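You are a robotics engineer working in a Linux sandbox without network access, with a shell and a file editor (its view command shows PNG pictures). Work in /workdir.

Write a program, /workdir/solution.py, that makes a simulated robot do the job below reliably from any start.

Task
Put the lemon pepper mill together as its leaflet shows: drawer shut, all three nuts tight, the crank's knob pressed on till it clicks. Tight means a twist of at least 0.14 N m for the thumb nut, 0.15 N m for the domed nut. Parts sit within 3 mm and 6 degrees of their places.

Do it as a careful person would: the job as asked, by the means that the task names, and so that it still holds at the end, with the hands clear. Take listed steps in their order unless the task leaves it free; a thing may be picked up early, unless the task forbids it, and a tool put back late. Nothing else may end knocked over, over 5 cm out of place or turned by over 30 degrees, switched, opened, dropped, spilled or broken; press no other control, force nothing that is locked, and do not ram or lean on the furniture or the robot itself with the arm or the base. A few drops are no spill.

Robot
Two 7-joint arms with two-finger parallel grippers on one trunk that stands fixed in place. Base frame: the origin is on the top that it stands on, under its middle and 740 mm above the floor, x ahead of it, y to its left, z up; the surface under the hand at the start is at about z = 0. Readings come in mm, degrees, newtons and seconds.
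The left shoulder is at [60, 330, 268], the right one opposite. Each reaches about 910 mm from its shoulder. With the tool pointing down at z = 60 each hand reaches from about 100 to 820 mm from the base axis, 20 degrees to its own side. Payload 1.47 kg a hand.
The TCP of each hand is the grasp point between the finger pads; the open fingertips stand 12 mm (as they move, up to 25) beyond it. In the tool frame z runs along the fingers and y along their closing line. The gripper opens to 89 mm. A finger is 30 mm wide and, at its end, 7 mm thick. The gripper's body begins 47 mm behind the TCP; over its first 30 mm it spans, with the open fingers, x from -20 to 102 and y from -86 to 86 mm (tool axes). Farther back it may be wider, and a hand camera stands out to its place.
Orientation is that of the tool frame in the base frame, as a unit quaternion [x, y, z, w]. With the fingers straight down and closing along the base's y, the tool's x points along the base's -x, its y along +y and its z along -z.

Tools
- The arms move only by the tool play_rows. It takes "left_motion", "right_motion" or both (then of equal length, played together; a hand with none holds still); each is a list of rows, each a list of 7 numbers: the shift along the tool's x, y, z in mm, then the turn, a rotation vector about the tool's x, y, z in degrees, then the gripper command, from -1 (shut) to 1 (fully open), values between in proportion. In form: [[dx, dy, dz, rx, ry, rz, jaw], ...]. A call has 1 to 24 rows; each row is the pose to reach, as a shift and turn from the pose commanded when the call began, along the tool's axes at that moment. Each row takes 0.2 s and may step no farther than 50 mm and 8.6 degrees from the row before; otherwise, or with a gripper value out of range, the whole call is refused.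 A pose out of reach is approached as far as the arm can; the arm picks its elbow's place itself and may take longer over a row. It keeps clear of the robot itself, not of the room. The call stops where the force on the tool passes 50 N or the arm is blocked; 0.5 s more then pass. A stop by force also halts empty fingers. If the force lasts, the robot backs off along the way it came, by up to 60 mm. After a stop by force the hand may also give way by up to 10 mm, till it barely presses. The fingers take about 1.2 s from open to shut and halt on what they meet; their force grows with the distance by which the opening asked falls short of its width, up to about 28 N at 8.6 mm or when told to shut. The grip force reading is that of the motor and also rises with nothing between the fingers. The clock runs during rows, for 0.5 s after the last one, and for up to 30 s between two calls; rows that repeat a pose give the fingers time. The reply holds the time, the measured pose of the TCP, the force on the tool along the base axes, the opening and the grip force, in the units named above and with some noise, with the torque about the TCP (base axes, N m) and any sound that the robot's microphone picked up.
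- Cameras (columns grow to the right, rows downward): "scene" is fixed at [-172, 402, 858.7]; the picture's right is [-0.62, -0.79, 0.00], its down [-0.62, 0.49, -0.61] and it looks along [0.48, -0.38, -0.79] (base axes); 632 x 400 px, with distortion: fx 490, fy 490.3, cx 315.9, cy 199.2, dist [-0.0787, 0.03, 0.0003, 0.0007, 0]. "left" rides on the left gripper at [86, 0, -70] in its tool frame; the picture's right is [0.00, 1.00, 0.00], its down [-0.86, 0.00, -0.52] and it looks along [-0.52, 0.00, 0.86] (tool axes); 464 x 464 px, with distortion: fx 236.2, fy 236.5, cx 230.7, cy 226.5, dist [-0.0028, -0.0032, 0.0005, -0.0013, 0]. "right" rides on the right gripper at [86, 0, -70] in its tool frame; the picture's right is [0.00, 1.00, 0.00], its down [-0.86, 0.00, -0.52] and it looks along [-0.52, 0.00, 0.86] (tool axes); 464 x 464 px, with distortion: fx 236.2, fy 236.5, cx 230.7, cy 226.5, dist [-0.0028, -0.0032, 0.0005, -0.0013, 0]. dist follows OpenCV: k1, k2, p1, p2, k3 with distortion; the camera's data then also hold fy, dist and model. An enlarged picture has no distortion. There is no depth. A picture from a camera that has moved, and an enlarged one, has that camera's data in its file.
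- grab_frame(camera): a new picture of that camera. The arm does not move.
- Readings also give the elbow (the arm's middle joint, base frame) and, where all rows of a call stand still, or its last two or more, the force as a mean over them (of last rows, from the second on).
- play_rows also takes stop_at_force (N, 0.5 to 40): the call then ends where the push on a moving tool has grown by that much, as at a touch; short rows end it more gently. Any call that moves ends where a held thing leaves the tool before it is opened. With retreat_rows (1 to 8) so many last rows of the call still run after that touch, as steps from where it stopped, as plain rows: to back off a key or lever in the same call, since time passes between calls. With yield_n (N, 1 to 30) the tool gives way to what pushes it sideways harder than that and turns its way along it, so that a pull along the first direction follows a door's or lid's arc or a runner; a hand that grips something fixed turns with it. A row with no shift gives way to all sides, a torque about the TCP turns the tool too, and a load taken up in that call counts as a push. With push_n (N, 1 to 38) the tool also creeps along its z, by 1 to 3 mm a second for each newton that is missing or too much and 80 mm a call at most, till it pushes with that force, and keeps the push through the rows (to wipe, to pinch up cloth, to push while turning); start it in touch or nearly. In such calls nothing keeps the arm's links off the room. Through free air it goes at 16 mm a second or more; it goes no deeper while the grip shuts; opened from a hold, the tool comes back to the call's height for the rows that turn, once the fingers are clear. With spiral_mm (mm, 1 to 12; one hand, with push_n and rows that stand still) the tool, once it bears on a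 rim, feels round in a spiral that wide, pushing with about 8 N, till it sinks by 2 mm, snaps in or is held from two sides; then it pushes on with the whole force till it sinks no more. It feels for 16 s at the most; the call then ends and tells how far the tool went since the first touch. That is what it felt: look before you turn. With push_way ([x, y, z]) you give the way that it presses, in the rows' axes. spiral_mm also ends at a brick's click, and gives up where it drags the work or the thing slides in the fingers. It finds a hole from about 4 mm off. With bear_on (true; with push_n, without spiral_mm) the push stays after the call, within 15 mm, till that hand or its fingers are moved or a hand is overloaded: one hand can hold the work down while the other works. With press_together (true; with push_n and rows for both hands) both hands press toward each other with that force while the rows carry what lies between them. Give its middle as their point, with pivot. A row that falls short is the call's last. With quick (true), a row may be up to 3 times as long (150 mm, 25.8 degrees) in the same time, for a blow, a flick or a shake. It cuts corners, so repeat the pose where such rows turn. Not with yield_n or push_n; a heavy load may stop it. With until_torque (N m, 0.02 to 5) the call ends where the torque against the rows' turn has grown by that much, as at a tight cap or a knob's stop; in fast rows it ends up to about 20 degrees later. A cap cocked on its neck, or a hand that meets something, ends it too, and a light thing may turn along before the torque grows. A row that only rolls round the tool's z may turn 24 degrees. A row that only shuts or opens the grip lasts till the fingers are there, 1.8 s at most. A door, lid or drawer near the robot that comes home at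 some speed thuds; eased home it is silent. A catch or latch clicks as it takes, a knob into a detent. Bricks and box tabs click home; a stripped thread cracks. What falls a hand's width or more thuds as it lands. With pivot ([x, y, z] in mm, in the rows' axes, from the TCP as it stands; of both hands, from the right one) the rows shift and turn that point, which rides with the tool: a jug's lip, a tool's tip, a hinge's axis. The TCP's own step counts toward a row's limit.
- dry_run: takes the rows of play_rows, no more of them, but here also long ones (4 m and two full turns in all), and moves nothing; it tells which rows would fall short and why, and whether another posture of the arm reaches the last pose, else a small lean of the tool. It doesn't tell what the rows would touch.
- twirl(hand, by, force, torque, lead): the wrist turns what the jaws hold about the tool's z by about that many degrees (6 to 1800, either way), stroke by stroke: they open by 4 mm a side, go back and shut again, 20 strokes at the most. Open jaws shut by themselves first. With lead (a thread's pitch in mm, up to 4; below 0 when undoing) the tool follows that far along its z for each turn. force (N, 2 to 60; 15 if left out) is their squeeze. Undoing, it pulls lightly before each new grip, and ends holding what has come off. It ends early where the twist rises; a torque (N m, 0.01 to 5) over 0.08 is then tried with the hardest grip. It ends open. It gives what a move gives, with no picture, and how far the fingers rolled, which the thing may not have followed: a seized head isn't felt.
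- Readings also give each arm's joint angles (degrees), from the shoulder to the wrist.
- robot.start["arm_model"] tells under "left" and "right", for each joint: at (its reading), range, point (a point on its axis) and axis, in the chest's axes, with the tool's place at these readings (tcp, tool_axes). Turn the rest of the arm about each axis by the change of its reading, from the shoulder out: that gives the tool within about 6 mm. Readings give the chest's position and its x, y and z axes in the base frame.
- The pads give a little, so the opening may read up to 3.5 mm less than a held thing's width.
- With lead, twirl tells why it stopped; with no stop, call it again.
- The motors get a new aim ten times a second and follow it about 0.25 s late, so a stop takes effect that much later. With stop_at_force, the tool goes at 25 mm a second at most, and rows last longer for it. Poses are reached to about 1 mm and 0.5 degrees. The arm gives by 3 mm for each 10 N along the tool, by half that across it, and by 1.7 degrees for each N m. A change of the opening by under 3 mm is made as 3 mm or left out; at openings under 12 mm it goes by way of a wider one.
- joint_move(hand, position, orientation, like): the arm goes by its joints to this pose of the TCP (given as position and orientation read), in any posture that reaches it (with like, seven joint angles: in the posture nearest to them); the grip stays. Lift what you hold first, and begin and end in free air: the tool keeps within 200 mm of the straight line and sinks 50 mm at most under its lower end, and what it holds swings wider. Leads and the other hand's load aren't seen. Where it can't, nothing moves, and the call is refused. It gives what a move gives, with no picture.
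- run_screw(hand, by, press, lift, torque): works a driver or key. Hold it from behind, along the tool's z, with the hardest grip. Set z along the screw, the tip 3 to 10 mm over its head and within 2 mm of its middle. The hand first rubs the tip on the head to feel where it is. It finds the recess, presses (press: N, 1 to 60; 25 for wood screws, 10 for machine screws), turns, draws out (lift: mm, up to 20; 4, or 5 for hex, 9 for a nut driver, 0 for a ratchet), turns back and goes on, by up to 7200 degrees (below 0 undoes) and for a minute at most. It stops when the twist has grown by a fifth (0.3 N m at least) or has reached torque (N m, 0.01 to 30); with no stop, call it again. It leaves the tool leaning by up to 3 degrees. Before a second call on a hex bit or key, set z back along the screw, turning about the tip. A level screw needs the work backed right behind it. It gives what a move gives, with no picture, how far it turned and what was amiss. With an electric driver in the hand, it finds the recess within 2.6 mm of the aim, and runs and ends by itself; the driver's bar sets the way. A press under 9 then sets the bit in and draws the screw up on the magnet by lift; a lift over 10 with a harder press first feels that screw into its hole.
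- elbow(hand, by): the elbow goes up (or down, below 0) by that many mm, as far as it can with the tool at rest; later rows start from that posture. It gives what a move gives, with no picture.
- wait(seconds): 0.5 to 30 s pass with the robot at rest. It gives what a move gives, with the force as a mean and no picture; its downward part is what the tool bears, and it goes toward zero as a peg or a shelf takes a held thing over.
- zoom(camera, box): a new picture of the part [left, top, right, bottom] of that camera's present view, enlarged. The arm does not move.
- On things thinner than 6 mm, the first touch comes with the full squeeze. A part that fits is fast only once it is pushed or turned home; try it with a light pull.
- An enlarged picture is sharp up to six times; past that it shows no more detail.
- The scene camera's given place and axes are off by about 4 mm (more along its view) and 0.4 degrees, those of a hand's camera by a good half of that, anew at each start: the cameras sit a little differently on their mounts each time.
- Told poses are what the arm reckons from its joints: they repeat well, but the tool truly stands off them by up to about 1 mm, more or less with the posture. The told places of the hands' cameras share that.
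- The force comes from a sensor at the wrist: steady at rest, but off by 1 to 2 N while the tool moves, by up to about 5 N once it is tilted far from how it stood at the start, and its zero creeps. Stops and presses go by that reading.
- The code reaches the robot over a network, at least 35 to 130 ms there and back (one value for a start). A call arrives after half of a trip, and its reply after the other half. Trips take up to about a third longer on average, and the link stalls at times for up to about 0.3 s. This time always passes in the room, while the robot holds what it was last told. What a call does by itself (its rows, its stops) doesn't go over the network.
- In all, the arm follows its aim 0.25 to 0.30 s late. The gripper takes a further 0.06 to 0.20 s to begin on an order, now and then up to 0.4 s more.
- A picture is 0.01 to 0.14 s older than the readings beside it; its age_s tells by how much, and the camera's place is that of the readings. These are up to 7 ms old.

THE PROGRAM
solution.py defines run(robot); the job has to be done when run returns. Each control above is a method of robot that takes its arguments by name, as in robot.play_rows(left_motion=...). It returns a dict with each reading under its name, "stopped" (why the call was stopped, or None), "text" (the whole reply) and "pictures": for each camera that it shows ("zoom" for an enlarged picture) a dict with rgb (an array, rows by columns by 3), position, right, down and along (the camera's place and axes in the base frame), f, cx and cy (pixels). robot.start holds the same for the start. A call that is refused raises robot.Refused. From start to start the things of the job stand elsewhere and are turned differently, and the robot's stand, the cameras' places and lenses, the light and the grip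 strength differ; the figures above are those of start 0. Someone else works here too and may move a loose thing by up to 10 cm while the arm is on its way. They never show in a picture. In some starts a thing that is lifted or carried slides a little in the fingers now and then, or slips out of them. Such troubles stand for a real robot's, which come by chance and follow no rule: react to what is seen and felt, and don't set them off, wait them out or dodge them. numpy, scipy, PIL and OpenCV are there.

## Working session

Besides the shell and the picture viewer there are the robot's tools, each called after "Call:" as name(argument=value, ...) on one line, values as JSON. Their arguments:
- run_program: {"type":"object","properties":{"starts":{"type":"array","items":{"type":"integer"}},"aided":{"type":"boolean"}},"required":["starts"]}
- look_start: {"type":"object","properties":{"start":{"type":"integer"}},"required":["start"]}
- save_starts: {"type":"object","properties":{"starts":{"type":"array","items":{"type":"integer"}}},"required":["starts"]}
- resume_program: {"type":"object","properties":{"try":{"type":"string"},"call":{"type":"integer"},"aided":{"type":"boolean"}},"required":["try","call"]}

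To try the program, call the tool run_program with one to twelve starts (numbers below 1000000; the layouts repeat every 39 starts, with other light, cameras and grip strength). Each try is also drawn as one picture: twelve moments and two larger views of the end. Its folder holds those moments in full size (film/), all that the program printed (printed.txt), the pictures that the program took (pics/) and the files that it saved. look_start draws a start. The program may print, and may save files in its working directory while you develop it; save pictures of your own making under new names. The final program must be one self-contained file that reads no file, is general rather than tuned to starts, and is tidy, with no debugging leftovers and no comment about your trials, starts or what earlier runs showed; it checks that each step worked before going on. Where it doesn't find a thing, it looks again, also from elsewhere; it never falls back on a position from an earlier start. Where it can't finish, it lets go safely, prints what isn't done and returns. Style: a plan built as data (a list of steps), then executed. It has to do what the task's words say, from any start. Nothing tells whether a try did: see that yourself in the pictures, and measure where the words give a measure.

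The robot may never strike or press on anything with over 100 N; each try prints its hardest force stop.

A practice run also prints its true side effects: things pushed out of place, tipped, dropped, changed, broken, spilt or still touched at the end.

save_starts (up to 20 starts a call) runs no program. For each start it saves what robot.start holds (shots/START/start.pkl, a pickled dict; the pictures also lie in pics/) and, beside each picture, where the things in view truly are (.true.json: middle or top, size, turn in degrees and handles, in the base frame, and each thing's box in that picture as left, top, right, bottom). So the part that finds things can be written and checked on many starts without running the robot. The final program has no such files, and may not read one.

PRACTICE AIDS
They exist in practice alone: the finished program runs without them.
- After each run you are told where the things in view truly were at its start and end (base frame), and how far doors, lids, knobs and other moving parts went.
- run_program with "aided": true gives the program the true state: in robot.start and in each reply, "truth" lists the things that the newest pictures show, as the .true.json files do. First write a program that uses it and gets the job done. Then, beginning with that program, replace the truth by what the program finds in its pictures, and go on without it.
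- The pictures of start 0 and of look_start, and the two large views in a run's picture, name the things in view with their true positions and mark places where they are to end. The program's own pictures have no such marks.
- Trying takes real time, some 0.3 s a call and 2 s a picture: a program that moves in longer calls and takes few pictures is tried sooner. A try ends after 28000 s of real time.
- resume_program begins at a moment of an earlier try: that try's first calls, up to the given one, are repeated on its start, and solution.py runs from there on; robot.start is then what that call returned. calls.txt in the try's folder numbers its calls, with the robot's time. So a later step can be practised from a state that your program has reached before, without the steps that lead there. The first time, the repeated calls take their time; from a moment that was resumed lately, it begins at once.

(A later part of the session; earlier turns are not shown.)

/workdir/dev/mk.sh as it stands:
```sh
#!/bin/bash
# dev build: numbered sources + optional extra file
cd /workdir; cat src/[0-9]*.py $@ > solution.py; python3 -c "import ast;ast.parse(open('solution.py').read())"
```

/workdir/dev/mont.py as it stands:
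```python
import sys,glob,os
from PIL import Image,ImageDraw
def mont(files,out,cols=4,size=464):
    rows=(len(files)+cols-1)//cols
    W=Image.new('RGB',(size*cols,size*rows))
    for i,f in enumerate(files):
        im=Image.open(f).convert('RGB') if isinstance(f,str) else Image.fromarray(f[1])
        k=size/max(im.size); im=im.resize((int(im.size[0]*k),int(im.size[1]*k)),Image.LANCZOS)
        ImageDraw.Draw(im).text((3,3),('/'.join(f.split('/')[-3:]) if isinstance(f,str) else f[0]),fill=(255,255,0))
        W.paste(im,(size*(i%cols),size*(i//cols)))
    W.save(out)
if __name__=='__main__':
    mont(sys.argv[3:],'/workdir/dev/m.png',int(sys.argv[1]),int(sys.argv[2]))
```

```bash
cd /workdir && cat src/60_bench.py
```

```text
# ---------------------------------------------------------------- room to move

TALL = 400.0
POST = [(0, 0, 52, 50), (50, 0, 32, 108), (0, 0, 32, 108), (-50, 0, 32, 108), (0, 0, 25, TALL)]


def gap(points, discs, most=40.0):
    """The least distance of the points from the discs, up to a limit; below zero inside them."""
    points = points[points[:, 2] < discs[:, 3].max(initial=0) + most]
    reach = discs[:, 2:3] + most
    discs = discs[((discs[:, :2] + reach > points[:, :2].min(0, initial=1e6))
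                   & (discs[:, :2] - reach < points[:, :2].max(0, initial=-1e6))).all(1)]
    beside = np.hypot(points[:, :1] - discs[:, 0], points[:, 1:2] - discs[:, 1]) - discs[:, 2]
    above = points[:, 2:] - discs[:, 3]
    return float(np.where((beside > 0) & (above > 0), np.hypot(beside, above), np.maximum(beside, above)).min(initial=most))


def rise_over(points, discs):
    """How far the points have to rise to pass well over the table and the discs."""
    discs = discs[discs[:, 3] < TALL]
    near = np.hypot(points[:, :1] - discs[:, 0], points[:, 1:2] - discs[:, 1]) < discs[:, 2] + 30
    return float((np.where(near, discs[:, 3], 0).max(1) - points[:, 2]).max() + 20)


@dataclass(frozen=True, eq=False)
class Grasp:
    """A hold with the tool's pose for it and the pose from which it is approached, in the part's frame."""
    hold: Hold
    tool: Pose
    above: Pose
    cost: float


@cache
def grasps_of(kind, for_fitting=False):
    holds = [kind.hold] if for_fitting else [*kind.other_holds, kind.hold]
    leans = [0] if for_fitting or kind is BOX else [0, 15, 30, -15, -30]
    grasps = []
    for (rank, hold), lean in product(enumerate(holds), leans):
        along, across = heading(lean)[:2]
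        tips = max(hold.tips, 2 + 9 * abs(across))
        for yaw in hold.yaws:
            tool = pointing_down(*hold.at, tips, yaw, lean) @ flat(-6 * np.sign(lean), 0, -fingertip(hold.width))
            grasps.append(Grasp(hold, tool, tool @ flat(z=(tips - kind.height - 14) / along), rank / 2 + abs(lean) / 10))
    return grasps


@dataclass(eq=False)
class Part:
    kind: Kind
    pose: Pose = None
    fitted: bool = False           # it is in the mill
    missed: bool = False           # it was not seen where it should be

    @property
    def discs(self):
        return self.kind.discs_at(self.pose)


# ---------------------------------------------------------------- the bench

SURVEY = {"right": [(-10, 310), (20, 450), (35, 300), (45, 500), (75, 290)],
          "left": [(100, 330), (60, 300), (55, 540), (28, 470), (15, 300), (-5, 440), (-25, 300), (-35, 470), (-68, 290)]}


class Bench:
    """What is known of the table, and the moves of the hands over it. One hand works while the other is parked."""

    def __init__(self, robot, parts):
        self.robot, self.parts = robot, parts
        self.box = self.part(BOX)
        self.hands = [Hand(robot, side) for side in SURVEY]
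        self.hand = None
        self.robot_discs = np.array(POST + [(*hand.shoulder[:2], radius, top) for hand in self.hands
                                            for radius, top in ((68, 14), (52, TALL))], float)
        self.clutter = np.zeros((0, 4))
        self.on_table = np.zeros(GRID.shape[:2], bool)
        self.kept_free = np.zeros((0, 3))
        self.helper = None
        self.surveys = 0

    def part(self, kind):
        return next(part for part in self.parts if part.kind is kind)

    def other(self, hand):
        return self.hands[hand is self.hands[0]]

    def loose_parts(self):
        return [part for part in self.parts if not part.fitted and part is not self.box]

    def obstacles(self, *without):
        discs = [part.discs for part in self.parts if part.pose and part not in without and part is not self.hand.load]
        if self.helper:
            points = self.helper.pose.carry(gripper_points(0))
            discs.append(np.insert(points, 2, 4.0, axis=1))
        return np.concatenate([self.robot_discs, self.clutter, *discs])

    def stands_on_table(self, points):
        cells = np.round((points[:, :2] - GRID[0, 0]) / CELL).astype(int)
        return (cells >= 0).all() and (cells < GRID.shape[:2]).all() and self.on_table[tuple(cells.T)].all()

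    # moving through free air

    def route(self, goal):
        """Poses that lead the working hand round the robot and over all else to a goal."""
        hand, start = self.hand, self.hand.aim
        if length(goal.at - start.at) < 8 and length(turn_of(start.axes.T @ goal.axes)) < 8:
            return [goal]
        wrists = [(pose.carry([0, 0, -WRIST_BEHIND]) - hand.shoulder)[:2] for pose in (start, goal)]
        first, last = (np.array([*wrist, pose.at[2], bearing(wrist), hand.roll_at(pose), pose.dip])
                       for wrist, pose in zip(wrists, (start, goal)))
        count = int(np.clip(np.abs((last - first) / [35, 35, 80, 8, 18, 10]).max(), 1, 18))
        poses = [start]
        for x, y, z, swing, roll, lean in np.linspace(first, last, count + 2)[1:-1]:
            wrist = hand.shoulder + max(230, np.hypot(x, y)) * heading(swing)
            for post in (np.zeros(3), self.other(hand).shoulder):
                if abs(wrist[1] - post[1]) < 170:
                    wrist[0] = max(wrist[0], post[0] + np.sqrt(170 ** 2 - (wrist[1] - post[1]) ** 2))
            pose = pointing_down(*wrist, bearing(wrist - hand.shoulder) - 180 - roll, lean) @ flat(z=WRIST_BEHIND)
            poses.append(pose.at_height(z))
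        points, discs = gripper_points(round(hand.opening)), self.obstacles()
        if hand.load:
            points = np.concatenate([points, hand.held.carry(hand.load.kind.contour())])
        heights = np.array([pose.at[2] + max(0, rise_over(pose.carry(points), discs)) for pose in poses])
        needs = np.pad([z * (z > pose.at[2]) for z, pose in zip(heights, poses)], 1)
        heights = np.max([heights, needs[:-2], needs[2:]], axis=0)
        heights = np.minimum(np.maximum.accumulate(heights), np.maximum.accumulate(heights[::-1])[::-1])
        return [pose.at_height(z) for pose, z in zip(poses, heights)] + [goal]

    def travel(self, goal, *then):
        """Go to a goal, if the arm can do that and go on from there. Returns whether it can."""
        route = self.route(goal)
        if not self.hand.can_follow(route + list(then)):
            return False
        self.hand.move(*route)
        return True

    def go_to_best(self, choices):
        """Travel to the cheapest choice (cost, hand, poses, ...) that an arm can follow, and return it."""
        choices = sorted(choices, key=lambda choice: choice[0] + 2 * (choice[1] is not self.hand))
        for hand in dict.fromkeys(choice[1] for choice in choices):
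            self.use(hand)
            for choice in [choice for choice in choices if choice[1] is hand][:25]:
                if self.travel(*choice[2]):
                    return choice
        return None

    def use(self, hand):
        """Park the working hand behind the robot and bring out this one."""
        if hand is self.hand:
            return
        if self.hand and self.hand is not self.helper:
            self.park(self.hand)
        self.hand = hand
        if hand is not self.helper:
            for swing, distance in ((80, 380), (20, 330)):
                hand.swing(hand.around(hand.outward * swing, distance, TALL))

    def park(self, hand):
        if hand is self.hand:
            hand.move(*self.route(hand.around(hand.outward * 20, 330, TALL)))
        for swing, distance in ((80, 380), (140, 450)):
            hand.swing(hand.around(hand.outward * swing, distance, TALL))

    def clear_the_view(self):
        for hand in self.hands:
            hand.move(hand.aim.at_height(TALL))
        for hand in self.hands:
            turn = hand.outward * max(0, 20 - hand.outward * bearing(hand.aim.at - hand.shoulder))
            pivot = flat(*hand.shoulder)
            hand.move(*[pivot @ flat(yaw=share * turn) @ pivot.inverse() @ hand.aim for share in np.linspace(0.2, 1, 5)])
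        for hand in self.hands:
            self.park(hand)

    def look_down_on(self, point, height):
        """Bring the camera of the working hand straight over a point."""
        hand, discs = self.hand, self.obstacles()
        poses = [pointing_down(*(point + height * UP), yaw) @ flat(*-CAMERA_MOUNT.at) for yaw in ANY_YAW]
        if not self.go_to_best([(hand.strain_at(pose) + length(pose.at - hand.aim.at) / 60, hand, [pose]) for pose in poses
                                if hand.reaches(pose) and gap(pose.carry(gripper_points(FULL_OPENING)), discs) > 15]):
            raise Trouble("the camera cannot be brought over the work")

    # looking

    def survey(self):
        """Pictures of the whole table from above, from other places each time."""
        shift, views = (0, 12, -8)[self.surveys % 3], {}
        self.surveys += 1
        for hand in self.hands:
            self.use(hand)
            hand.open_to(FULL_OPENING)
            views[hand] = [hand.overview() for swing, distance in SURVEY[hand.side]
                           if self.travel(hand.around(swing - hand.outward * shift, distance + 3 * shift, 350))]
            hand.table_tone = tone_of_table(views[hand])
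            for view in views[hand]:
                tell_table(view, hand.table_tone)
        return views

    def find(self, views, part, within=True):
        """Look for a part in the views wherever no other one is. Returns whether it was found."""
        others = [other.discs for other in self.parts if other.pose and not other.missed and other is not part
                  and not other.fitted]
        pose = find(views, part.kind, within & ~cells_near(np.concatenate([self.robot_discs[:1], *others]), 6))
        if pose and part is self.box and part.pose and abs(wrap(pose.yaw - part.pose.yaw)) > 90:
            pose = pose @ flat(0, 4, 0, 180)
        if pose:
            self.update(part, pose)
        return pose is not None

    def find_again(self, part):
        """Look for a part round its last place, and then everywhere."""
        hand = self.hand
        way = part.pose.at - hand.shoulder
        distance = np.clip(length(way[:2]), 330, 540)
        hand.open_to(FULL_OPENING)
        views = [hand.overview() for aside, farther in ((-100, 0), (100, 0), (0, -70))
                 if self.travel(hand.around(bearing(way) + np.degrees(aside / distance), distance + farther, 330))]
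        for view in views:
            tell_table(view, hand.table_tone)
        if not (views and self.find(views, part, np.linalg.norm(GRID - part.pose.at[:2], axis=2) < 170)
                or self.find(sum(self.survey().values(), []), part)):
            raise Trouble(f"the {part.kind.name} is nowhere to be seen")

    def update(self, part, pose):
        """Note a part's pose. What is in the mill goes with the box."""
        if part is self.box:
            for other in self.parts:
                if other.fitted:
                    other.pose = pose @ part.pose.inverse() @ other.pose
        part.pose, part.missed = pose, False

    def calibrate(self, hand):
        """Find how the camera sits on a hand from pictures of the box, if the hand can come over it."""
        box = self.box.pose
        poses = [pointing_down(*box.at[:2], z, bearing(box.at - hand.shoulder) - 180 - roll) @ flat(aside)
                 for roll, z, aside in ((-110, 160, 0), (-40, 230, -20), (30, 150, 30), (110, 190, -10))]
        if not hand.reaches(*poses):
            return
        self.use(hand)
        views = [hand.look_at(box.carry(BOX.edges)) for pose in poses if self.travel(pose)]
        fits = [fit_mount(views, BOX.edges, guess) for guess in (box, box @ flat(0, 4, 0, 180))] if len(views) > 2 else []
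        error, pose, quality = max(fits, key=lambda fitted: fitted[2], default=(None, None, 0))
        log('calibrated', hand.side, error, pose and ps(pose), [f[2] for f in fits])  # DEV
        if quality < 0.6:
            raise Trouble("the box is not clearly seen")
        hand.mount_error, self.box.pose = error, pose

    def edges_in_sight(self, part):
        """Those edges of a part that neither the hand nor another part hides from the camera."""
        hand, eye = self.hand, self.hand.camera.at
        if hand.load:
            hand.load.pose = hand.pose @ hand.held
        edges = part.kind.edges_from(part.pose.inverse().carry(eye))
        points = part.pose.carry(edges[:, :1])
        sight = points + np.linspace(0.015, 0.85, 60)[:, None] * (eye - points)
        hidden = hand.hides(sight).any(1)
        for other in self.parts:
            if other is not part and other.pose:
                x, y, z = np.moveaxis(other.pose.inverse().carry(sight), -1, 0)[..., None]
                middle_x, middle_y, radius, top = np.array(other.kind.discs).T
                hidden |= ((np.hypot(x - middle_x, y - middle_y) < radius + 1) & (z > -1) & (z < top)).any((1, 2))
        return edges[~hidden] if hidden.mean() < 0.8 else edges

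    def sight(self, part, reach=5.0):
        """The pose of a part near its known one, from a close picture; None if it is not seen there."""
        edges = self.edges_in_sight(part)
        view = self.hand.look_at(part.pose.carry(edges), 6 + reach)
        pose, quality = fit_upright(view, part.kind, edges, part.pose, reach)
        note_fit(view, part, edges, pose, quality)  # DEV
        return pose if quality > 0.45 else None

    def measure(self, part, reach=5.0):
        """Measure a part from close by. Returns how far off its known pose it is, at the most."""
        pose = self.sight(part, reach)
        if pose is None:
            part.missed = True
            raise Trouble(f"the {part.kind.name} is not where it was")
        points = part.kind.contour()
        moved = np.linalg.norm(pose.carry(points) - part.pose.carry(points), axis=1).max()
        self.update(part, pose)
        return moved

    # taking and putting down

    def ways_to_take(self, pose, offers, discs):
        """The choices among the offers (hand, grasp) for which there is room at a part's pose."""
        choices = []
        for hand, grasp in offers:
            tool, above, hold = pose @ grasp.tool, pose @ grasp.above, grasp.hold
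            if hand.reaches(tool, above):
                room = gap(tool.carry(gripper_points(hold.width + hold.spare)), discs)
                if room > 2.5:
                    choices.append((grasp.cost + hand.strain_at(tool) + 50 / room, hand, [above, tool], grasp))
        return choices

    def take(self, part, offers):
        """Pick a part up by one of the offers (hand, grasp). Returns False if none can be used."""
        for _ in range(4):
            choice = self.go_to_best(self.ways_to_take(part.pose, offers, self.obstacles(part)))
            if choice is None:
                return False
            _, hand, _, grasp = choice
            log('take', part.kind.name, hand.side, grasp.hold.at, 'lean %.0f' % grasp.tool.dip, 'cost %.1f' % choice[0])  # DEV
            hand.open_to(grasp.hold.width + grasp.hold.spare)
            if self.measure(part) < 4:
                break
        hand.move(part.pose @ grasp.above)
        if hand.feel((part.pose @ grasp.tool).raised(1.5), 5):
            part.missed = True
            raise Trouble(f"the fingers met something on their way to the {part.kind.name}")
        hand.settle(part.pose @ grasp.tool, 0.6)
        hand.open_to(0)
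        if not -6 < hand.opening - grasp.hold.width < 2 or hand.opening < 1:
            part.missed = True
            raise Trouble(f"the fingers did not close on the {part.kind.name} as they should")
        self.measure(part, 2.5)
        hand.load, hand.hold, hand.held = part, grasp.hold, hand.pose.inverse() @ part.pose
        hand.move(hand.aim @ flat(z=-15), stride=10)
        return True

    def check_load(self):
        """Make sure that the part in the hand is still as it was taken."""
        hand, part = self.hand, self.hand.load
        pose = self.sight(part, 2.5)
        if pose is None or length(pose.at - (hand.pose @ hand.held).at) > 1.2:
            raise Trouble(f"the {part.kind.name} has slipped in the fingers")
        hand.held = hand.pose.inverse() @ pose

    def let_go(self):
        hand, part, hold = self.hand, self.hand.load, self.hand.hold
        hand.open_to(hold.width + min(hold.spare, 12))
        hand.load = None
        hand.move(hand.pose @ flat(z=hold.tips - part.kind.height - 16), stride=10)

    def put_down(self, pose):
        """Set the part in the hand on the table. Returns False if the arm cannot bring it there."""
        hand, part = self.hand, self.hand.load
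        tool = pose @ hand.held.inverse()
        if not self.travel(tool.raised(20), tool):
            return False
        if not hand.feel(tool.raised(4), 4, 3) and not hand.feel(tool.raised(-5), 4, 1):
            raise Trouble(f"there is no table under the {part.kind.name}")
        part.pose = pose
        self.let_go()
        self.measure(part)
        return True

    def free_places(self, part, useful):
        """Poses on the table to which the hand can bring the part that it holds, the best first."""
        hand, discs, here = self.hand, self.obstacles(part), self.hand.pose @ self.hand.held
        taken = cells_near(discs, 0) | cells_near(np.insert(self.kept_free, 2, 8, axis=1), 0) | ~self.on_table
        room = cv2.distanceTransform((~taken).astype(np.uint8), cv2.DIST_L2, 3) * CELL
        spots = GRID[50:200:5, 50:-50:5].reshape(-1, 2)
        places = []
        for turn in range(0, 360, 30):
            points = spots[:, None] + flat(yaw=here.yaw + turn).carry(part.kind.contour())[:, :2]
            free = room[tuple(np.round((points - GRID[0, 0]) / CELL).astype(int).T)].min(0)
            cost = 900 / np.clip(free, 1, 70) + np.linalg.norm(spots - here.at[:2], axis=1) / 40 + abs(wrap(turn)) / 60
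            places += [(c, *spot, here.yaw + turn) for c, spot in zip(cost[free > 12], spots[free > 12])]
        fingers = gripper_points(hand.hold.width + hand.hold.spare)
        for _, x, y, yaw in sorted(places):
            pose = flat(x, y, 0, yaw)
            tool = pose @ hand.held.inverse()
            if hand.strain_at(tool) < 1.5 and gap(tool.carry(fingers), discs) > 8 and useful(pose):
                yield pose

    def put_aside(self, useful=lambda pose: True):
        part = self.hand.load
        if not any(self.put_down(pose) for pose, _ in zip(self.free_places(part, useful), range(20))):
            raise Trouble(f"there is no free place for the {part.kind.name}")

    def any_grasp(self, kind):
        return list(product(self.hands, grasps_of(kind)))

    def take_anyhow(self, part, offers):
        """Pick a part up; if others are in the way, put those aside first."""
        if self.take(part, offers):
            return
        others = [other for other in self.loose_parts() if other is not part]
        for other in sorted(others, key=lambda other: length(other.pose.at - part.pose.at))[:3]:
            if self.ways_to_take(part.pose, offers, self.obstacles(part, other)) and self.take(other, self.any_grasp(other.kind)):
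                self.put_aside(lambda pose: length(pose.at - part.pose.at) > 150)
                if self.take(part, offers):
                    return
        raise Trouble(f"no hand can get at the {part.kind.name}")

    def recover(self):
        """After some trouble: free the hands, and find again what was missed."""
        hand, part = self.hand, self.hand.load
        hand.rest()
        hand.aim = hand.pose
        if part and hand.opening > max(1, hand.hold.width - 7):
            self.put_aside()
        else:
            if part:
                part.pose, part.missed, hand.load = flat(*hand.pose.at[:2]), True, None
            hand.open_to(hand.opening + 10)
            hand.move(hand.aim @ flat(z=-30), stride=10)
        if any(part.missed and part.fitted for part in self.parts):
            self.box.missed = True
        for part in self.parts:
            if part.missed and not part.fitted:
                self.find_again(part)
            part.missed = False
```

```bash
cd /workdir && cat src/70_steps.py src/80_plan.py src/95_dev.py src/96_truth.py
```

```text
# ---------------------------------------------------------------- getting ready

def look_round(bench, step):
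    """Find every part and map what else stands on the table."""
    if bench.hand is None:
        bench.clear_the_view()
    for part in bench.parts:
        part.pose = None
    seen_by = bench.survey()
    views = sum(seen_by.values(), [])
    if not bench.find(views, bench.box):
        raise Trouble("the mill box is nowhere to be seen")
    bench.on_table, bench.clutter = map_table(views, np.concatenate([bench.robot_discs, bench.box.discs]))
    for hand in bench.hands[::-1]:
        bench.calibrate(hand)
        for view in seen_by[hand]:
            view.correct(hand.mount_error)
    missing = [part.kind.name for part in bench.loose_parts() if not bench.find(views, part)]
    if missing:
        raise Trouble("not seen: " + ", ".join(missing))
    bench.on_table, bench.clutter = map_table(views, np.concatenate([bench.robot_discs] + [p.discs for p in bench.parts]))


DRAWER_SHUT = flat(0, -48, 8)
DRAWER_OUT = 86.0                  # from here on the drawer is over the ledge before the box's mouth
STROKE = 65.0                      # a nut is turned this far to either side


def pushing_pose(out, yaw):
    """The pose of the shut fingers on the drawer's knob, in the box's frame."""
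    return pointing_down(0, -90 - out, 38, yaw)


@cache
def work_space(yaw):
    """Tool poses for the work on the mill, and the points that the hand sweeps then, in the box's frame."""
    at_drawer = DRAWER_SHUT @ flat(0, -DRAWER_OUT - 10)
    tools = [(at_drawer @ pointing_down(*DRAWER.hold.at, 30, yaw), 70), (pointing_down(0, -68, 38, yaw), 70),
             (pushing_pose(50, yaw), 0)]
    points = [tool.carry(gripper_points(opening))[::3] for tool, opening in tools]
    points += [BOX.contour(), at_drawer.carry(DRAWER.contour())]
    points += [circle(x, 0, z, radius, 24)[:, 0] for x in (-62, 72) for z, radius in ((90, 32), (130, 66), (160, 110))]
    return [tool for tool, _ in tools], np.concatenate(points)


def site_cost(bench, site, yaw):
    """What it costs to build the mill at a site, and the parts that are in the way there."""
    tools, space = work_space(yaw)
    tools, space, studs = [site @ tool for tool in tools], site.carry(space), site.carry([[-62, 0, 0], [72, 0, 0]])
    workers = [hand for hand in bench.hands if all(hand.strain_at(tool) < 1.5 for tool in tools)
               and all(245 < length((stud - hand.shoulder)[:2]) < 640 for stud in studs)
               and 330 < length((site.at - bench.other(hand).shoulder)[:2]) < 870]
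    if (not workers or not bench.stands_on_table(site.carry(BOX.contour(5)))
            or gap(space, bench.robot_discs) < 20 or gap(space, bench.clutter) < 10):
        return np.inf, []
    in_way = [part for part in bench.loose_parts()
              if gap(site.carry(BOX.contour(20)) if part.kind is DRAWER else space, part.discs) < 6]
    mill = np.concatenate([BOX.discs_at(site), [(*site.at[:2], 30, 160)]])
    for part in bench.loose_parts():
        if part not in in_way and gap(part.pose.carry(part.kind.contour()), mill, 80) < 80:
            discs = np.concatenate([mill, bench.robot_discs, bench.clutter])
            if not any(bench.ways_to_take(part.pose, [offer], discs) for offer in bench.any_grasp(part.kind)):
                in_way.append(part)
    return 3.0 * len(in_way), in_way


def choose_site(bench):
    """The pose for the box that needs the least moving, the tool's yaw at the drawer, and the parts in the way."""
    box = bench.box.pose
    sites = [(0.0, box)] + sorted(
        ((4 + np.hypot(x, y) / 100 + abs(turn) / 180, flat(box.at[0] + x, box.at[1] + y, 0, box.yaw + turn))
         for x, y, turn in product(range(-120, 121, 30), range(-180, 181, 30), range(-180, 180, 15))),
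        key=lambda site: site[0])
    grasps = [(hand, grasp) for _, hand, _, grasp in
              bench.ways_to_take(box, bench.any_grasp(BOX), np.concatenate([bench.robot_discs, bench.clutter]))]
    stuck = [part for part in bench.loose_parts() if not any(
        bench.ways_to_take(part.pose, [offer], bench.obstacles(part)) for offer in bench.any_grasp(part.kind))]
    best = (np.inf,)
    for (effort, site), yaw in product(sites, DRAWER.hold.yaws):
        if effort >= best[0]:
            break
        offers = [(hand, grasp) for hand, grasp in grasps if hand.strain_at(site @ grasp.tool) < 1.6]
        if offers or site is box:
            cost, in_way = site_cost(bench, site, yaw)
            if effort + cost < best[0] and not set(in_way) & set(stuck):
                best = (effort + cost, site, yaw, in_way, offers)
    if len(best) == 1:
        raise Trouble("there is no room to build the mill")
    return best[1:]


def make_room(bench, step):
    """Clear the space before the box's mouth, and move or turn the box if that is needed."""
    site, yaw, in_way, offers = choose_site(bench)
    log('site', ps(site), 'from', ps(bench.box.pose), yaw, [p.kind.name for p in in_way])  # DEV
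    stays = site is bench.box.pose
    space = work_space(yaw)[1]
    bench.kept_free = np.concatenate([site.carry(space[space[:, 2] < 110]), site.carry(np.array(BOX.discs)[:, :3])])
    for part in in_way:
        bench.take_anyhow(part, bench.any_grasp(part.kind))
        bench.put_aside()
    if not stays:
        bench.take_anyhow(bench.box, offers)
        if not bench.put_down(site):
            raise Trouble("the box cannot be brought to its place")


# ---------------------------------------------------------------- fitting the parts

def seats_for(bench, hand, part, held, seat, rise):
    """The choices for bringing a held part to a seat, in any turn in which it fits there."""
    hold, discs = part.kind.hold, bench.obstacles(part)
    for turn in range(0, 360, int(part.kind.symmetry) or 15):
        tool = seat @ flat(yaw=turn) @ held.inverse()
        if hand.reaches(tool, tool.raised(rise)):
            room = gap(tool.raised(4).carry(gripper_points(hold.width + 12)), discs)
            if room > 4:
                yield hand.strain_at(tool) + 30 / room, hand, [tool.raised(rise), tool], turn


def bring(bench, part, base, seat, rise):
    """Fetch a part and hold it over its seat on a base part. Returns the seat, turned as the part is to go on."""
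    offers = [(hand, grasp) for hand, grasp in product(bench.hands, grasps_of(part.kind, True)) if hand.mount_error.any()
              and any(seats_for(bench, hand, part, grasp.tool.inverse(), base.pose @ seat, rise))]
    if not offers:
        raise Trouble(f"no hand can bring the {part.kind.name} to its place")
    if not bench.take(part, offers):
        bench.take_anyhow(part, bench.any_grasp(part.kind))
        discs = bench.obstacles(part)
        bench.put_aside(lambda pose: any(choice[0] < 5 for choice in bench.ways_to_take(pose, offers, discs)))
        if not bench.take(part, offers):
            raise Trouble(f"the {part.kind.name} cannot be taken in a way that fits")
    choice = bench.go_to_best(seats_for(bench, bench.hand, part, bench.hand.held, base.pose @ seat, rise))
    if choice is None:
        raise Trouble(f"the arm cannot bring the {part.kind.name} to its place")
    bench.measure(base, 3.0)
    bench.check_load()
    return seat @ flat(yaw=choice[3])


def slide_in(bench, step):
    """Lay the drawer on the ledge before the box's mouth and slide it in as far as the fingers can go."""
    part = bench.parts[step.part]
    bring(bench, part, bench.box, DRAWER_SHUT @ flat(0, -DRAWER_OUT - 10), 110)
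    hand, shut = bench.hand, bench.box.pose @ DRAWER_SHUT

    def tool(out, z):
        return shut @ flat(0, -out, z) @ hand.held.inverse()

    if hand.feel(tool(DRAWER_OUT + 10, 2.5)):
        raise Trouble("something is in the way before the box")
    hand.settle(tool(DRAWER_OUT, 2.5))
    landed = hand.feel(tool(DRAWER_OUT, -4), 3, 0.4)
    z = (shut.inverse() @ hand.pose @ hand.held).at[2] + 0.9
    if landed:
        hand.settle(tool(DRAWER_OUT, z))
    if not landed or hand.feel(tool(DRAWER_OUT - 8, z), 3, 0.5) or hand.feel(tool(39, z - 0.3), 4, 2):
        hand.move(tool(DRAWER_OUT + 10, z), stride=4)
        raise Trouble("the drawer does not go into the box's mouth")
    part.pose, part.fitted = shut @ flat(0, -39), True
    bench.let_go()


def push_shut(bench, step):
    """Push the drawer home with the shut fingers."""
    part, box, discs = bench.parts[step.part], bench.box, bench.obstacles()
    choices = [(hand.strain_at(tool), hand, [tool.raised(50), tool], yaw)
               for hand, yaw in product(bench.hands, DRAWER.hold.yaws) for tool in [box.pose @ pushing_pose(50, yaw)]
               if hand.reaches(tool, box.pose @ pushing_pose(0, yaw)) and gap(tool.carry(gripper_points(0)), discs) > 4]
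    choice = bench.go_to_best(choices)
    if choice is None:
        raise Trouble("no hand can get before the drawer")
    hand, yaw = bench.hand, choice[3]
    hand.open_to(0)
    if hand.feel(box.pose @ pushing_pose(50, yaw)):
        raise Trouble("something is in the way before the drawer")
    met = hand.feel(box.pose @ pushing_pose(4, yaw), 4, 2) or hand.feel(box.pose @ pushing_pose(-5, yaw), 3, 0.5)
    end = hand.pose
    hand.move(hand.aim.shifted(box.pose.axes @ [0, -10, 0]), stride=5)
    bench.look_down_on(box.pose.carry([0, -30, 74]), 170)
    bench.measure(box)
    out = pushing_pose(0, yaw).at[1] - box.pose.inverse().carry(end.at)[1]
    log('drawer out', out, met)  # DEV
    if not met or abs(out + 2) > 2.5:
        raise Trouble("the drawer is not shut")
    part.pose = box.pose @ DRAWER_SHUT


def set_on(bench, step):
    """Lower a part onto its seat, feeling round for the hole if it is caught on the way."""
    part, base = bench.parts[step.part], bench.parts[step.base]
    seat = bring(bench, part, base, step.seat, step.mouth + 45)
    hand, seat = bench.hand, base.pose @ seat
    seat = flat(*seat.carry([0, 0, step.mouth]) - step.mouth * UP, seat.yaw)
    tool = seat @ hand.held.inverse()

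    def height():
        return (hand.pose @ hand.held).at[2] - seat.at[2]

    hand.move(tool.raised(step.mouth + 10))
    hand.settle(tool.raised(step.mouth + 2.5))
    met = hand.feel(tool.raised(step.mouth - 4), 3.5, 0.7)
    for _ in range(3):
        met = met or hand.feel(hand.aim.at_height(tool.at[2] - 5), 3.5, 1.5 if step.mouth > 15 else 0.7)
        log('height', height(), met)  # DEV
        if not met or height() < 1.5:
            break
        hand.play([hand.aim] * 3, push_n=3, spiral_mm=3)
        met = height() < 1.5
    if not met or not -5 < height() < 1.5:
        hand.move(hand.aim.at_height(tool.at[2] + step.mouth + 15), stride=4)
        raise Trouble(f"the {part.kind.name} does not go onto its seat")
    part.pose, part.fitted = flat(*(hand.pose @ hand.held).at[:2], seat.at[2], seat.yaw), True
    bench.let_go()
    if part.kind is CRANK:
        measure_crank(bench)
    elif bench.measure(part, 3.0) > 3:
        raise Trouble(f"the {part.kind.name} does not sit in its place")


def measure_crank(bench, anywhere=False):
    """Measure which way the crank on the shaft points and how far it droops, from two pictures."""
    crank, views, edges = bench.part(CRANK), [], []
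    for along in (0, 100):
        bench.look_down_on(crank.pose.carry([along, 0, 0]), 180)
        edges.append(bench.edges_in_sight(crank))
        views.append(bench.hand.look_at(crank.pose.carry(circle(0, 0, 10, 85) if anywhere and not along else CRANK.edges)))
        if not along:
            level = flat(*crank.pose.at, crank.pose.yaw)
            fits = [fit_pose(views, edges, level @ flat(yaw=turn) @ pitched(3), (1, 1, 0, 0, 2, 6), 6.0)
                    for turn in (range(0, 360, 8) if anywhere else [0])]
            crank.pose = max(fits, key=lambda fitted: fitted[1])[0]
    pose, quality = fit_pose(views, edges, crank.pose, (1, 1, 0.5, 0, 4, 3), 3.0)
    note_fit(views[1], crank, edges[1], pose, quality)  # DEV
    if quality < 0.45:
        bench.box.missed = True
        raise Trouble("the crank is not seen on the shaft")
    crank.pose = pose


# ---------------------------------------------------------------- turning the nuts

def reach_round(bench, nut, hands):
    """Bring open fingers round a nut, with room for strokes to both sides. Returns the middle pose of a stroke."""
    hold, discs = nut.kind.hold, bench.obstacles(nut)
    choices = []
    for hand, yaw in product(hands, ANY_YAW):
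        middle = pointing_down(*nut.pose.at + (hold.tips + fingertip(hold.width)) * UP, bench.box.pose.yaw + yaw)
        sweep = [middle @ flat(yaw=turn) for turn in np.linspace(-STROKE, STROKE, 9)]
        if hand.mount_error.any() and hand.reaches(*sweep) and abs(hand.roll_at(middle)) < MOST_ROLL - STROKE:
            room = min(gap(pose.raised(8).carry(gripper_points(hold.width + 8)), discs) for pose in sweep)
            if room > 0:
                choices.append((hand.strain_at(middle) + 20 / (room + 1), hand, [middle.raised(32), sweep[0], middle, sweep[-1]]))
    choice = bench.go_to_best(choices)
    if choice is None:
        raise Trouble(f"no hand can turn the {nut.kind.name}")
    hand, middle = bench.hand, choice[2][2]
    hand.open_to(hold.width + 8)
    bench.measure(nut, 3.0)
    middle = pointing_down(*nut.pose.at[:2], middle.at[2], middle.yaw)
    hand.move(middle.raised(20))
    if hand.feel(middle.raised(1.5)):
        raise Trouble(f"the fingers met something on their way to the {nut.kind.name}")
    hand.settle(middle)
    return middle


def stroke(hand, nut, start, end, **options):
    """Grip a nut in one pose and turn it to another. Returns whether it held against the turn."""
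    hand.move(start, turn=23)
    hand.open_to(0)
    if abs(hand.opening - nut.kind.hold.width + 2) > 4:
        raise Trouble(f"the fingers did not close on the {nut.kind.name} as they should")
    free = hand.follow([end], **options)
    if not free and "torque" not in hand.stopped:
        raise Trouble(f"turning the {nut.kind.name} was stopped: {hand.stopped}")
    hand.open_to(nut.kind.hold.width + 8)
    return not free


def tighten(bench, step):
    """Run a nut down in quick strokes till it is snug, then turn it slowly till it holds the torque."""
    nut, seat = bench.parts[step.part], bench.parts[step.base].pose @ step.seat
    middle = reach_round(bench, nut, [hand for hand in bench.hands if hand is not bench.helper])
    hand, snug = bench.hand, False
    for _ in range(36):
        half = 30 if snug else STROKE
        sink = min(2 * half / 360 * THREAD_PITCH, nut.pose.at[2] - seat.at[2])
        options = dict(turn=2.51, until_torque=step.torque) if snug else dict(turn=13, until_torque=0.07)
        held = stroke(hand, nut, middle @ flat(yaw=-half), middle @ flat(0, 0, sink, half), **options)
        if held and snug:
            break
        snug, middle, nut.pose = snug or held, middle.raised(-sink), nut.pose.raised(-sink)
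    else:
        raise Trouble(f"the {nut.kind.name} does not come tight")
    hand.move(hand.aim.raised(32), stride=10)
    nut.pose = nut.pose.at_height(seat.at[2])
    if bench.measure(nut, 3.0) > 2:
        raise Trouble(f"the {nut.kind.name} is not down on its seat")


THREAD_PITCH = 1.0


def hold_crank(bench, step):
    """Put the shut fingers of one hand in the crank's way, so that the shaft cannot turn with its nut."""
    axis, discs = bench.part(SHAFT).pose.at_height(128).at, bench.obstacles()
    choices = []
    for hand, aside, lean in product(bench.hands, range(-75, 76, 15), (60, 50)):
        toward, turner = bearing(axis - hand.shoulder) + aside, bench.other(hand)
        tool = pointing_down(*axis - 58 * heading(toward), toward, lean) @ flat(z=-fingertip(0))
        outside = tool.shifted(-50 * heading(toward))
        distance = length((axis - turner.shoulder)[:2])
        if hand.reaches(tool, outside) and turner.mount_error.any() and 245 < distance < 660:
            room = min(gap(pose.carry(gripper_points(0)), discs) for pose in (tool, outside))
            if room > 8:
                cost = hand.strain_at(tool) + 30 / room + abs(abs(aside) - 45) / 30 + abs(distance - 400) / 50
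                choices.append((cost, hand, [outside, tool]))
    choice = bench.go_to_best(choices)
    if choice is None:
        raise Trouble("no hand can get beside the crank")
    bench.hand.open_to(0)
    if bench.hand.feel(choice[2][1]):
        raise Trouble("the fingers met something on their way to the crank")
    bench.helper = bench.hand


def free_crank(bench, step):
    """Take the hand that held the crank away."""
    if bench.helper:
        bench.use(bench.helper)
        bench.hand.move(bench.hand.pose @ flat(z=-50), stride=5)
        bench.helper = None


def turn_crank(bench, step):
    """Turn the shaft by its nut, the way that tightens, till the crank stands as the leaflet shows it."""
    nut, crank = bench.parts[step.part], bench.part(CRANK)
    hands = [hand for hand in bench.hands if hand.mount_error.any()]
    bench.use(min(hands, key=lambda hand: abs(length((nut.pose.at - hand.shoulder)[:2]) - 420) - 120 * (hand is bench.hand)))
    for _ in range(4):
        measure_crank(bench, anywhere=True)
        left = (crank.pose.yaw - bench.box.pose.yaw + 20) % 360 - 20
        if abs(left) < 1.5:
            return
        middle = reach_round(bench, nut, [bench.hand])
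        count = int(np.ceil(abs(left) / 2 / STROKE))
        for _ in range(count):
            stroke(bench.hand, nut, middle @ flat(yaw=-left / count / 2), middle @ flat(yaw=left / count / 2), turn=8, until_torque=0.15)
        bench.hand.move(bench.hand.aim.raised(32), stride=10)
        crank.pose = flat(*crank.pose.at, bench.box.pose.yaw)
    raise Trouble("the crank does not come round")


# ---------------------------------------------------------------- the knob

def press_on(bench, step):
    """Press on the knob with the shut fingers till it clicks."""
    knob, discs = bench.parts[step.part], bench.obstacles(bench.parts[step.part])
    tools = [pointing_down(*knob.pose.carry([0, 0, KNOB.height + fingertip(0)]), bench.box.pose.yaw + yaw) for yaw in (0, 180)]
    choice = bench.go_to_best([(hand.strain_at(tool), hand, [tool.raised(15), tool]) for hand, tool in product(bench.hands, tools)
                               if hand.reaches(tool) and gap(tool.carry(gripper_points(0)), discs) > 8])
    if choice is None:
        raise Trouble("no hand can get over the knob")
    hand, above = bench.hand, choice[2][0]
    hand.open_to(0)
    clicked = False
    if hand.feel(above.raised(-25), 3, 1):
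        for force in (10, 18, 22, 26, 30):
            hand.play([hand.aim] * 7, push_n=force)
            clicked = "snap" in hand.text or "click" in hand.text
            if clicked:
                break
    hand.move(above, stride=4)
    if not clicked:
        raise Trouble("the knob has not clicked")


def level_crank(bench, step):
    """Lift the crank by its knob till it is level; that also shows that the knob is fast."""
    knob, crank, hold = bench.parts[step.part], bench.part(CRANK), KNOB.hold
    for _ in range(3):
        measure_crank(bench)
        knob.pose = crank.pose @ step.seat
        lift = step.seat.at[0] * np.sin(np.radians(crank.pose.dip))
        if abs(crank.pose.dip) < 1.5:
            return
        upright = flat(*knob.pose.carry([0, 0, 22]) - 22 * UP, knob.pose.yaw)
        choice = bench.go_to_best(bench.ways_to_take(upright, [(bench.hand, grasp) for grasp in grasps_of(KNOB, True)[::12]],
                                                     bench.obstacles(knob, crank)))
        if choice is None:
            raise Trouble("no hand can get at the knob")
        hand, (above, tool) = bench.hand, choice[2]
        hand.open_to(hold.width + hold.spare)
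        if hand.feel(tool):
            raise Trouble("the fingers met something on their way to the knob")
        hand.open_to(0)
        level = bench.box.pose @ flat(0, 0, 126) @ step.seat @ upright.inverse() @ tool
        hand.feel(level.raised(1), 6, 0.7)
        hand.open_to(hold.width + hold.spare)
        hand.move(above.raised(lift), stride=10)
    if abs(crank.pose.dip) > 5:
        raise Trouble("the crank droops")


# ---------------------------------------------------------------- the plan

@dataclass(frozen=True)
class Step:
    what: str
    action: object
    part: int = None
    base: int = 0
    seat: Pose = None              # where the part comes to rest, in the frame of the base
    mouth: float = 0.0             # how far above its seat the part first meets the base
    torque: float = 0.0


KINDS_IN_ORDER = [BOX, HOPPER, DRAWER, CRANK, RING, THUMB_NUT, THUMB_NUT, KNOB, DOMED_NUT, COLLAR, SHAFT]

PLAN = [
    Step("find the parts", look_round),
    Step("make room round the box", make_room),
    Step("slide the drawer in", slide_in, 2),
    Step("push the drawer shut", push_shut, 2),
    Step("set the ring burr in", set_on, 4, 0, flat(0, 0, 56), 18),
    Step("set the burr shaft in", set_on, 10, 0, flat(0, 0, 56), 28),
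    Step("set the hopper on", set_on, 1, 0, flat(0, 0, 74), 75),
    Step("set the first thumb nut on", set_on, 5, 0, flat(62, 0, 84), 4),
    Step("tighten the first thumb nut", tighten, 5, 0, flat(62, 0, 78), torque=0.2),
    Step("set the second thumb nut on", set_on, 6, 0, flat(-62, 0, 84), 4),
    Step("tighten the second thumb nut", tighten, 6, 0, flat(-62, 0, 78), torque=0.2),
    Step("set the collar on", set_on, 9, 10, flat(0, 0, 54), 39),
    Step("set the crank on", set_on, 3, 10, flat(0, 0, 70), 23),
    Step("set the domed nut on", set_on, 8, 10, flat(0, 0, 87.5), 5),
    Step("hold the crank", hold_crank),
    Step("tighten the domed nut", tighten, 8, 10, flat(0, 0, 81.7), torque=0.21),
    Step("free the crank", free_crank),
    Step("turn the crank along the box", turn_crank, 8),
    Step("set the knob on", set_on, 7, 3, flat(72, 0, 9), 14),
    Step("press the knob on", press_on, 7),
    Step("level the crank", level_crank, 7, 3, flat(72, 0, 9)),
]
ATTEMPTS = 5


def carry_out(bench, step):
    """Try a step, several times if need be. Returns whether it worked."""
    for attempt in range(ATTEMPTS):
        try:
            if attempt:
                bench.recover()
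            step.action(bench, step)
            return True
        except (Trouble, bench.robot.Refused) as trouble:
            print(f"Trying to {step.what}: {trouble}.")
            log('TROUBLE', step.what, trouble)  # DEV
    return False


def run(robot):
    bench = Bench(robot, [Part(kind) for kind in KINDS_IN_ORDER]) if not resumed(robot) else None  # DEV
    bench, first = dev_start(robot, bench)  # DEV
    for number, step in enumerate(PLAN):
        if number < first: continue  # DEV
        dev_step(bench, number, step)  # DEV
        if not carry_out(bench, step):
            print("Not done: " + "; ".join(left.what for left in PLAN[number:]) + ".")
            break
    dev_end(bench)  # DEV


import pickle, sys
np.set_printoptions(precision=2, suppress=True, linewidth=200)
COUNT = [0, 0]; LAST = [None]
def caller():
    f = sys._getframe(2); names = []
    while f and f.f_code.co_name != 'run' and len(names) < 7:
        names.append(f.f_code.co_name); f = f.f_back
    return [n for n in names if n not in ('note', 'play', 'picture', 'look_at', '<lambda>', '<listcomp>')]
def trace(h):
    ex = [l for l in h.text.split('\n') if not l.startswith(('left_', 'right_', 'chest')) and 'joints allow' not in l]
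    with open('trace.txt', 'a') as f:
        print(ex[0], h.side[0], '<'.join(caller()[:4]), h.pose.at, 'yaw %.1f' % h.pose.yaw, 'F', h.force, 'T', h.torque, 'w', h.opening, 'j', h.joints.round().astype(int), ' | '.join(ex[1:]), file=f)
def keep(h, reply, told):
    COUNT[0] += 1; LAST[0] = reply.get('truth')
    name = 'v%03d_%s' % (COUNT[0], caller()[0] if caller() else 'x')
    with open('trace.txt', 'a') as f: print('PIC', name, file=f)
    pickle.dump(dict(shot=reply['pictures']['zoom'], told=(told.at, told.axes), err=h.mount_error, truth=reply.get('truth'), tool=(h.pose.at, h.pose.axes), opening=h.opening, side=h.side), open(name + '.pkl', 'wb'))
def log(*a):
    with open('trace.txt', 'a') as f: print('##', *a, file=f)
def ps(p): return '%s yaw %.1f tilt %.1f' % (p.at, p.yaw, np.degrees(np.arccos(min(1, abs(p.axes[2, 2])))))
FOUND = []


KINDS = {'mill box': BOX, 'mill drawer': DRAWER, 'ring burr': RING, 'burr shaft': SHAFT, 'copper hopper': HOPPER, 'setting collar': COLLAR, 'crank': CRANK, 'thumb nut': THUMB_NUT, 'domed nut': DOMED_NUT, 'crank knob': KNOB}
def true_pose(t):
    p = flat(t['centre'][0], t['centre'][1], t['foot_top_z'][0], t['yaw'])
    if t['name'] == 'mill drawer': p = p @ flat(0, -29)
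    if t['name'] == 'crank': p = p @ flat(-35, 0)
    return p
def note_fit(view, part, edges, pose, quality):
    T = [t for t in (LAST[0] or []) if KINDS.get(t['name']) is part.kind]; s = ''
    if T:
        t = min(T, key=lambda t: length(true_pose(t).at - pose.at)); p = true_pose(t)
        s = 'TRUE-est %s dyaw %.1f tilt %s' % (p.at - pose.at, wrap(p.yaw - pose.yaw, part.kind.symmetry) if part.kind.symmetry else 0, t['tilt'])
    log('fit', part.kind.name, ps(pose), 'q %.2f n %d' % (quality, len(edges)), 'moved', pose.at - part.pose.at, '%.1f' % wrap(pose.yaw - part.pose.yaw), s)
    pickle.dump(pose.carry(edges), open('e%03d.pkl' % COUNT[0], 'wb'))
def resumed(robot): return robot.start['t'] > 0
def pp(p): return None if p is None else (p.at, p.axes)
def up(p): return None if p is None else Pose(*p)
def dev_step(bench, number, step):
    import time
    bench.hands[0].rest()
    t = bench.hands[0].text.split('\n')[0]
    log('STEP', number, step.what, t, 'cpu %.0f' % time.process_time())
    H = bench.hands
    pickle.dump(dict(number=number, parts=[(pp(p.pose), p.fitted) for p in bench.parts], hands=[(h.mount_error, h.table_tone, h.jaw, h.model, h.lens) for h in H],
                     hand=H.index(bench.hand) if bench.hand else None, helper=H.index(bench.helper) if bench.helper else None,
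                     rest={k: getattr(bench, k) for k in ('clutter', 'on_table', 'kept_free', 'surveys')}), open('state%02d.pkl' % number, 'wb'))
def restore(robot, d):
    robot.start['arm_model'] = {s: h[3] for s, h in zip(SURVEY, d['hands'])}; robot.start['pictures'] = {s: h[4] for s, h in zip(SURVEY, d['hands'])}
    bench = Bench(robot, [Part(k, up(p), f) for k, (p, f) in zip(KINDS_IN_ORDER, d['parts'])])
    for h, v in zip(bench.hands, d['hands']): h.mount_error, h.table_tone, h.jaw = v[:3]
    bench.hand = None if d['hand'] is None else bench.hands[d['hand']]; bench.helper = None if d['helper'] is None else bench.hands[d['helper']]
    for k, v in d['rest'].items(): setattr(bench, k, v)
    return bench
def dev_start(robot, bench):
    if bench: return bench, 0
    d = pickle.load(open('/workdir/dev/resume.pkl', 'rb'))
    return restore(robot, d), d['number']
def dev_end(bench):
    pass
```

```bash
cd /workdir && dev/mk.sh && cat dev/tr.sh && cat dev/L.py && df -h /workdir | tail -1 && du -sh runs
```

```text
#!/bin/bash
# show trace of newest (or given) run without joints
d=$(ls -d /workdir/runs/${1:-[0-9]}* | tail -1); echo $d
sed -E 's/ j \[[^]]*\]//; s/follow<//; s/  +/ /g' $d/trace.txt | grep -v ' rest<\| __init__' | cut -c1-${2:-260}
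import glob,sys,pickle,re,os
sys.path.insert(0,'/workdir/dev')
from mont import mont
exec(''.join(open(f).read() for f in sorted(glob.glob('/workdir/src/[0-9]*.py'))))
def log(*a):
    if VERBOSE: print('##',*a)
VERBOSE=False
def trace(h): pass
def loadv(f,err=None):
    d=pickle.load(open(f,'rb')); v=View(d['shot'],Pose(*d['told']),d['err'] if err is None else err); v.d=d; v.name='/'.join(f.split('/')[-2:])[:-4]; v.tool=Pose(*d['tool']); return v
def rundir(n): return sorted(glob.glob('/workdir/runs/%03d_*'%int(n)))[0]
def over(v,edges,col=(255,0,0)):
    im=cv2.resize(v.rgb,None,fx=2,fy=2,interpolation=cv2.INTER_CUBIC)
    for p in v.project(edges[:,0]):
        if abs(p).max()<1e4: cv2.circle(im,tuple(int(a) for a in np.round((p*2+.5)*16)),28,col,-1,cv2.LINE_AA,4)
    return (v.name,im)
import json
def layout(s):
    T={}
    for f in glob.glob(f'/workdir/shots/{s%39}/pics/*.true.json'):
        for t in json.load(open(f))['things']: T[(t['name'],tuple(t['centre']))]=t
    return list(T.values())
def truths(views):
    T={}
    for v in views:
        for t in v.d['truth'] or []: T[(t['name'],tuple(np.round(np.array(t['centre'][:2])/1000+0.0003,1)) if t['name'] in('thumb nut','leaflet') else 0)]=t
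    return list(T.values())
if __name__=='__main__':
    cols,size=int(sys.argv[1]),int(sys.argv[2])
    ims=[]
    for f in sys.argv[3:]:
        v=loadv(f); e=re.sub(r'v(\d+)_\w+.pkl',r'e\1.pkl',f)
        ims.append(over(v,pickle.load(open(e,'rb'))) if os.path.exists(e) else (v.name,v.rgb))
    mont(ims,'/workdir/dev/m.png',cols,size)
/dev/vda        252G  2.1G   80G   3% /
611M	runs
```

Call:
run_program(starts=[37], aided=true)

```text
start 37: the program ran to its end; ended at 1058 s after 746 calls; force stops 0; side effects: pm crank is still touched; picture: runs/031_start37/film.png
truly, at the start (base frame, mm): mill box middle [289.0, 43.0, 44.0], turned -92.0 degrees; mill drawer middle [85.0, 182.0, 20.0], turned 53.0 degrees; ring burr middle [371.0, 348.0, 14.0], turned -160.0 degrees; burr shaft middle [289.0, 277.0, 46.0], turned 37.0 degrees; copper hopper middle [378.0, 224.0, 18.0], turned 83.0 degrees; setting collar middle [151.0, -14.0, 7.0], turned 61.0 degrees; crank middle [145.0, -102.0, 12.0], turned -15.0 degrees; thumb nut middle [253.0, -143.0, 8.0], turned 49.0 degrees; thumb nut middle [245.0, -75.0, 8.0], turned 145.0 degrees; domed nut middle [375.0, -27.0, 10.0], turned 98.0 degrees; crank knob middle [421.0, -78.0, 17.0], turned -57.0 degrees; leaflet middle [565.0, 43.0, 133.0], turned -90.0 degrees; juice glass middle [300.0, -360.0, 31.0], turned -90.0 degrees
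truly, at the end (base frame, mm): mill box middle [289.0, 43.0, 44.0], turned -93.0 degrees; mill drawer middle [271.0, 45.0, 28.0], turned -93.0 degrees; ring burr middle [289.0, 43.0, 70.0], turned -131.0 degrees; burr shaft middle [289.0, 42.0, 102.0], turned 2.0 degrees; copper hopper middle [290.0, 42.0, 92.0], turned 87.0 degrees; setting collar middle [289.0, 42.0, 117.0], turned 48.0 degrees; crank middle [326.0, 51.0, 206.0], turned 2.0 degrees; thumb nut middle [292.0, 105.0, 86.0], turned 18.0 degrees; thumb nut middle [286.0, -19.0, 86.0], turned 137.0 degrees; domed nut middle [375.0, -27.0, 10.0], turned 98.0 degrees; crank knob middle [421.0, -78.0, 17.0], turned -57.0 degrees; leaflet middle [565.0, 43.0, 133.0], turned -90.0 degrees
Trying to slide the drawer in: the arm cannot bring the drawer to its place.
Trying to slide the drawer in: the mill box is not where it was.
Trying to set the crank on: the burr shaft is not where it was.
Trying to set the crank on: the burr shaft is not where it was.
Trying to set the crank on: the burr shaft is not where it was.
Trying to set the crank on: the burr shaft is not where it was.
Trying to set the crank on: the burr shaft is not where it was.
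Not done: set the crank on; set the domed nut on; hold the crank; tighten the domed nut; free the crank; turn the crank along the box; set the knob on; press the knob on; level the crank.
```

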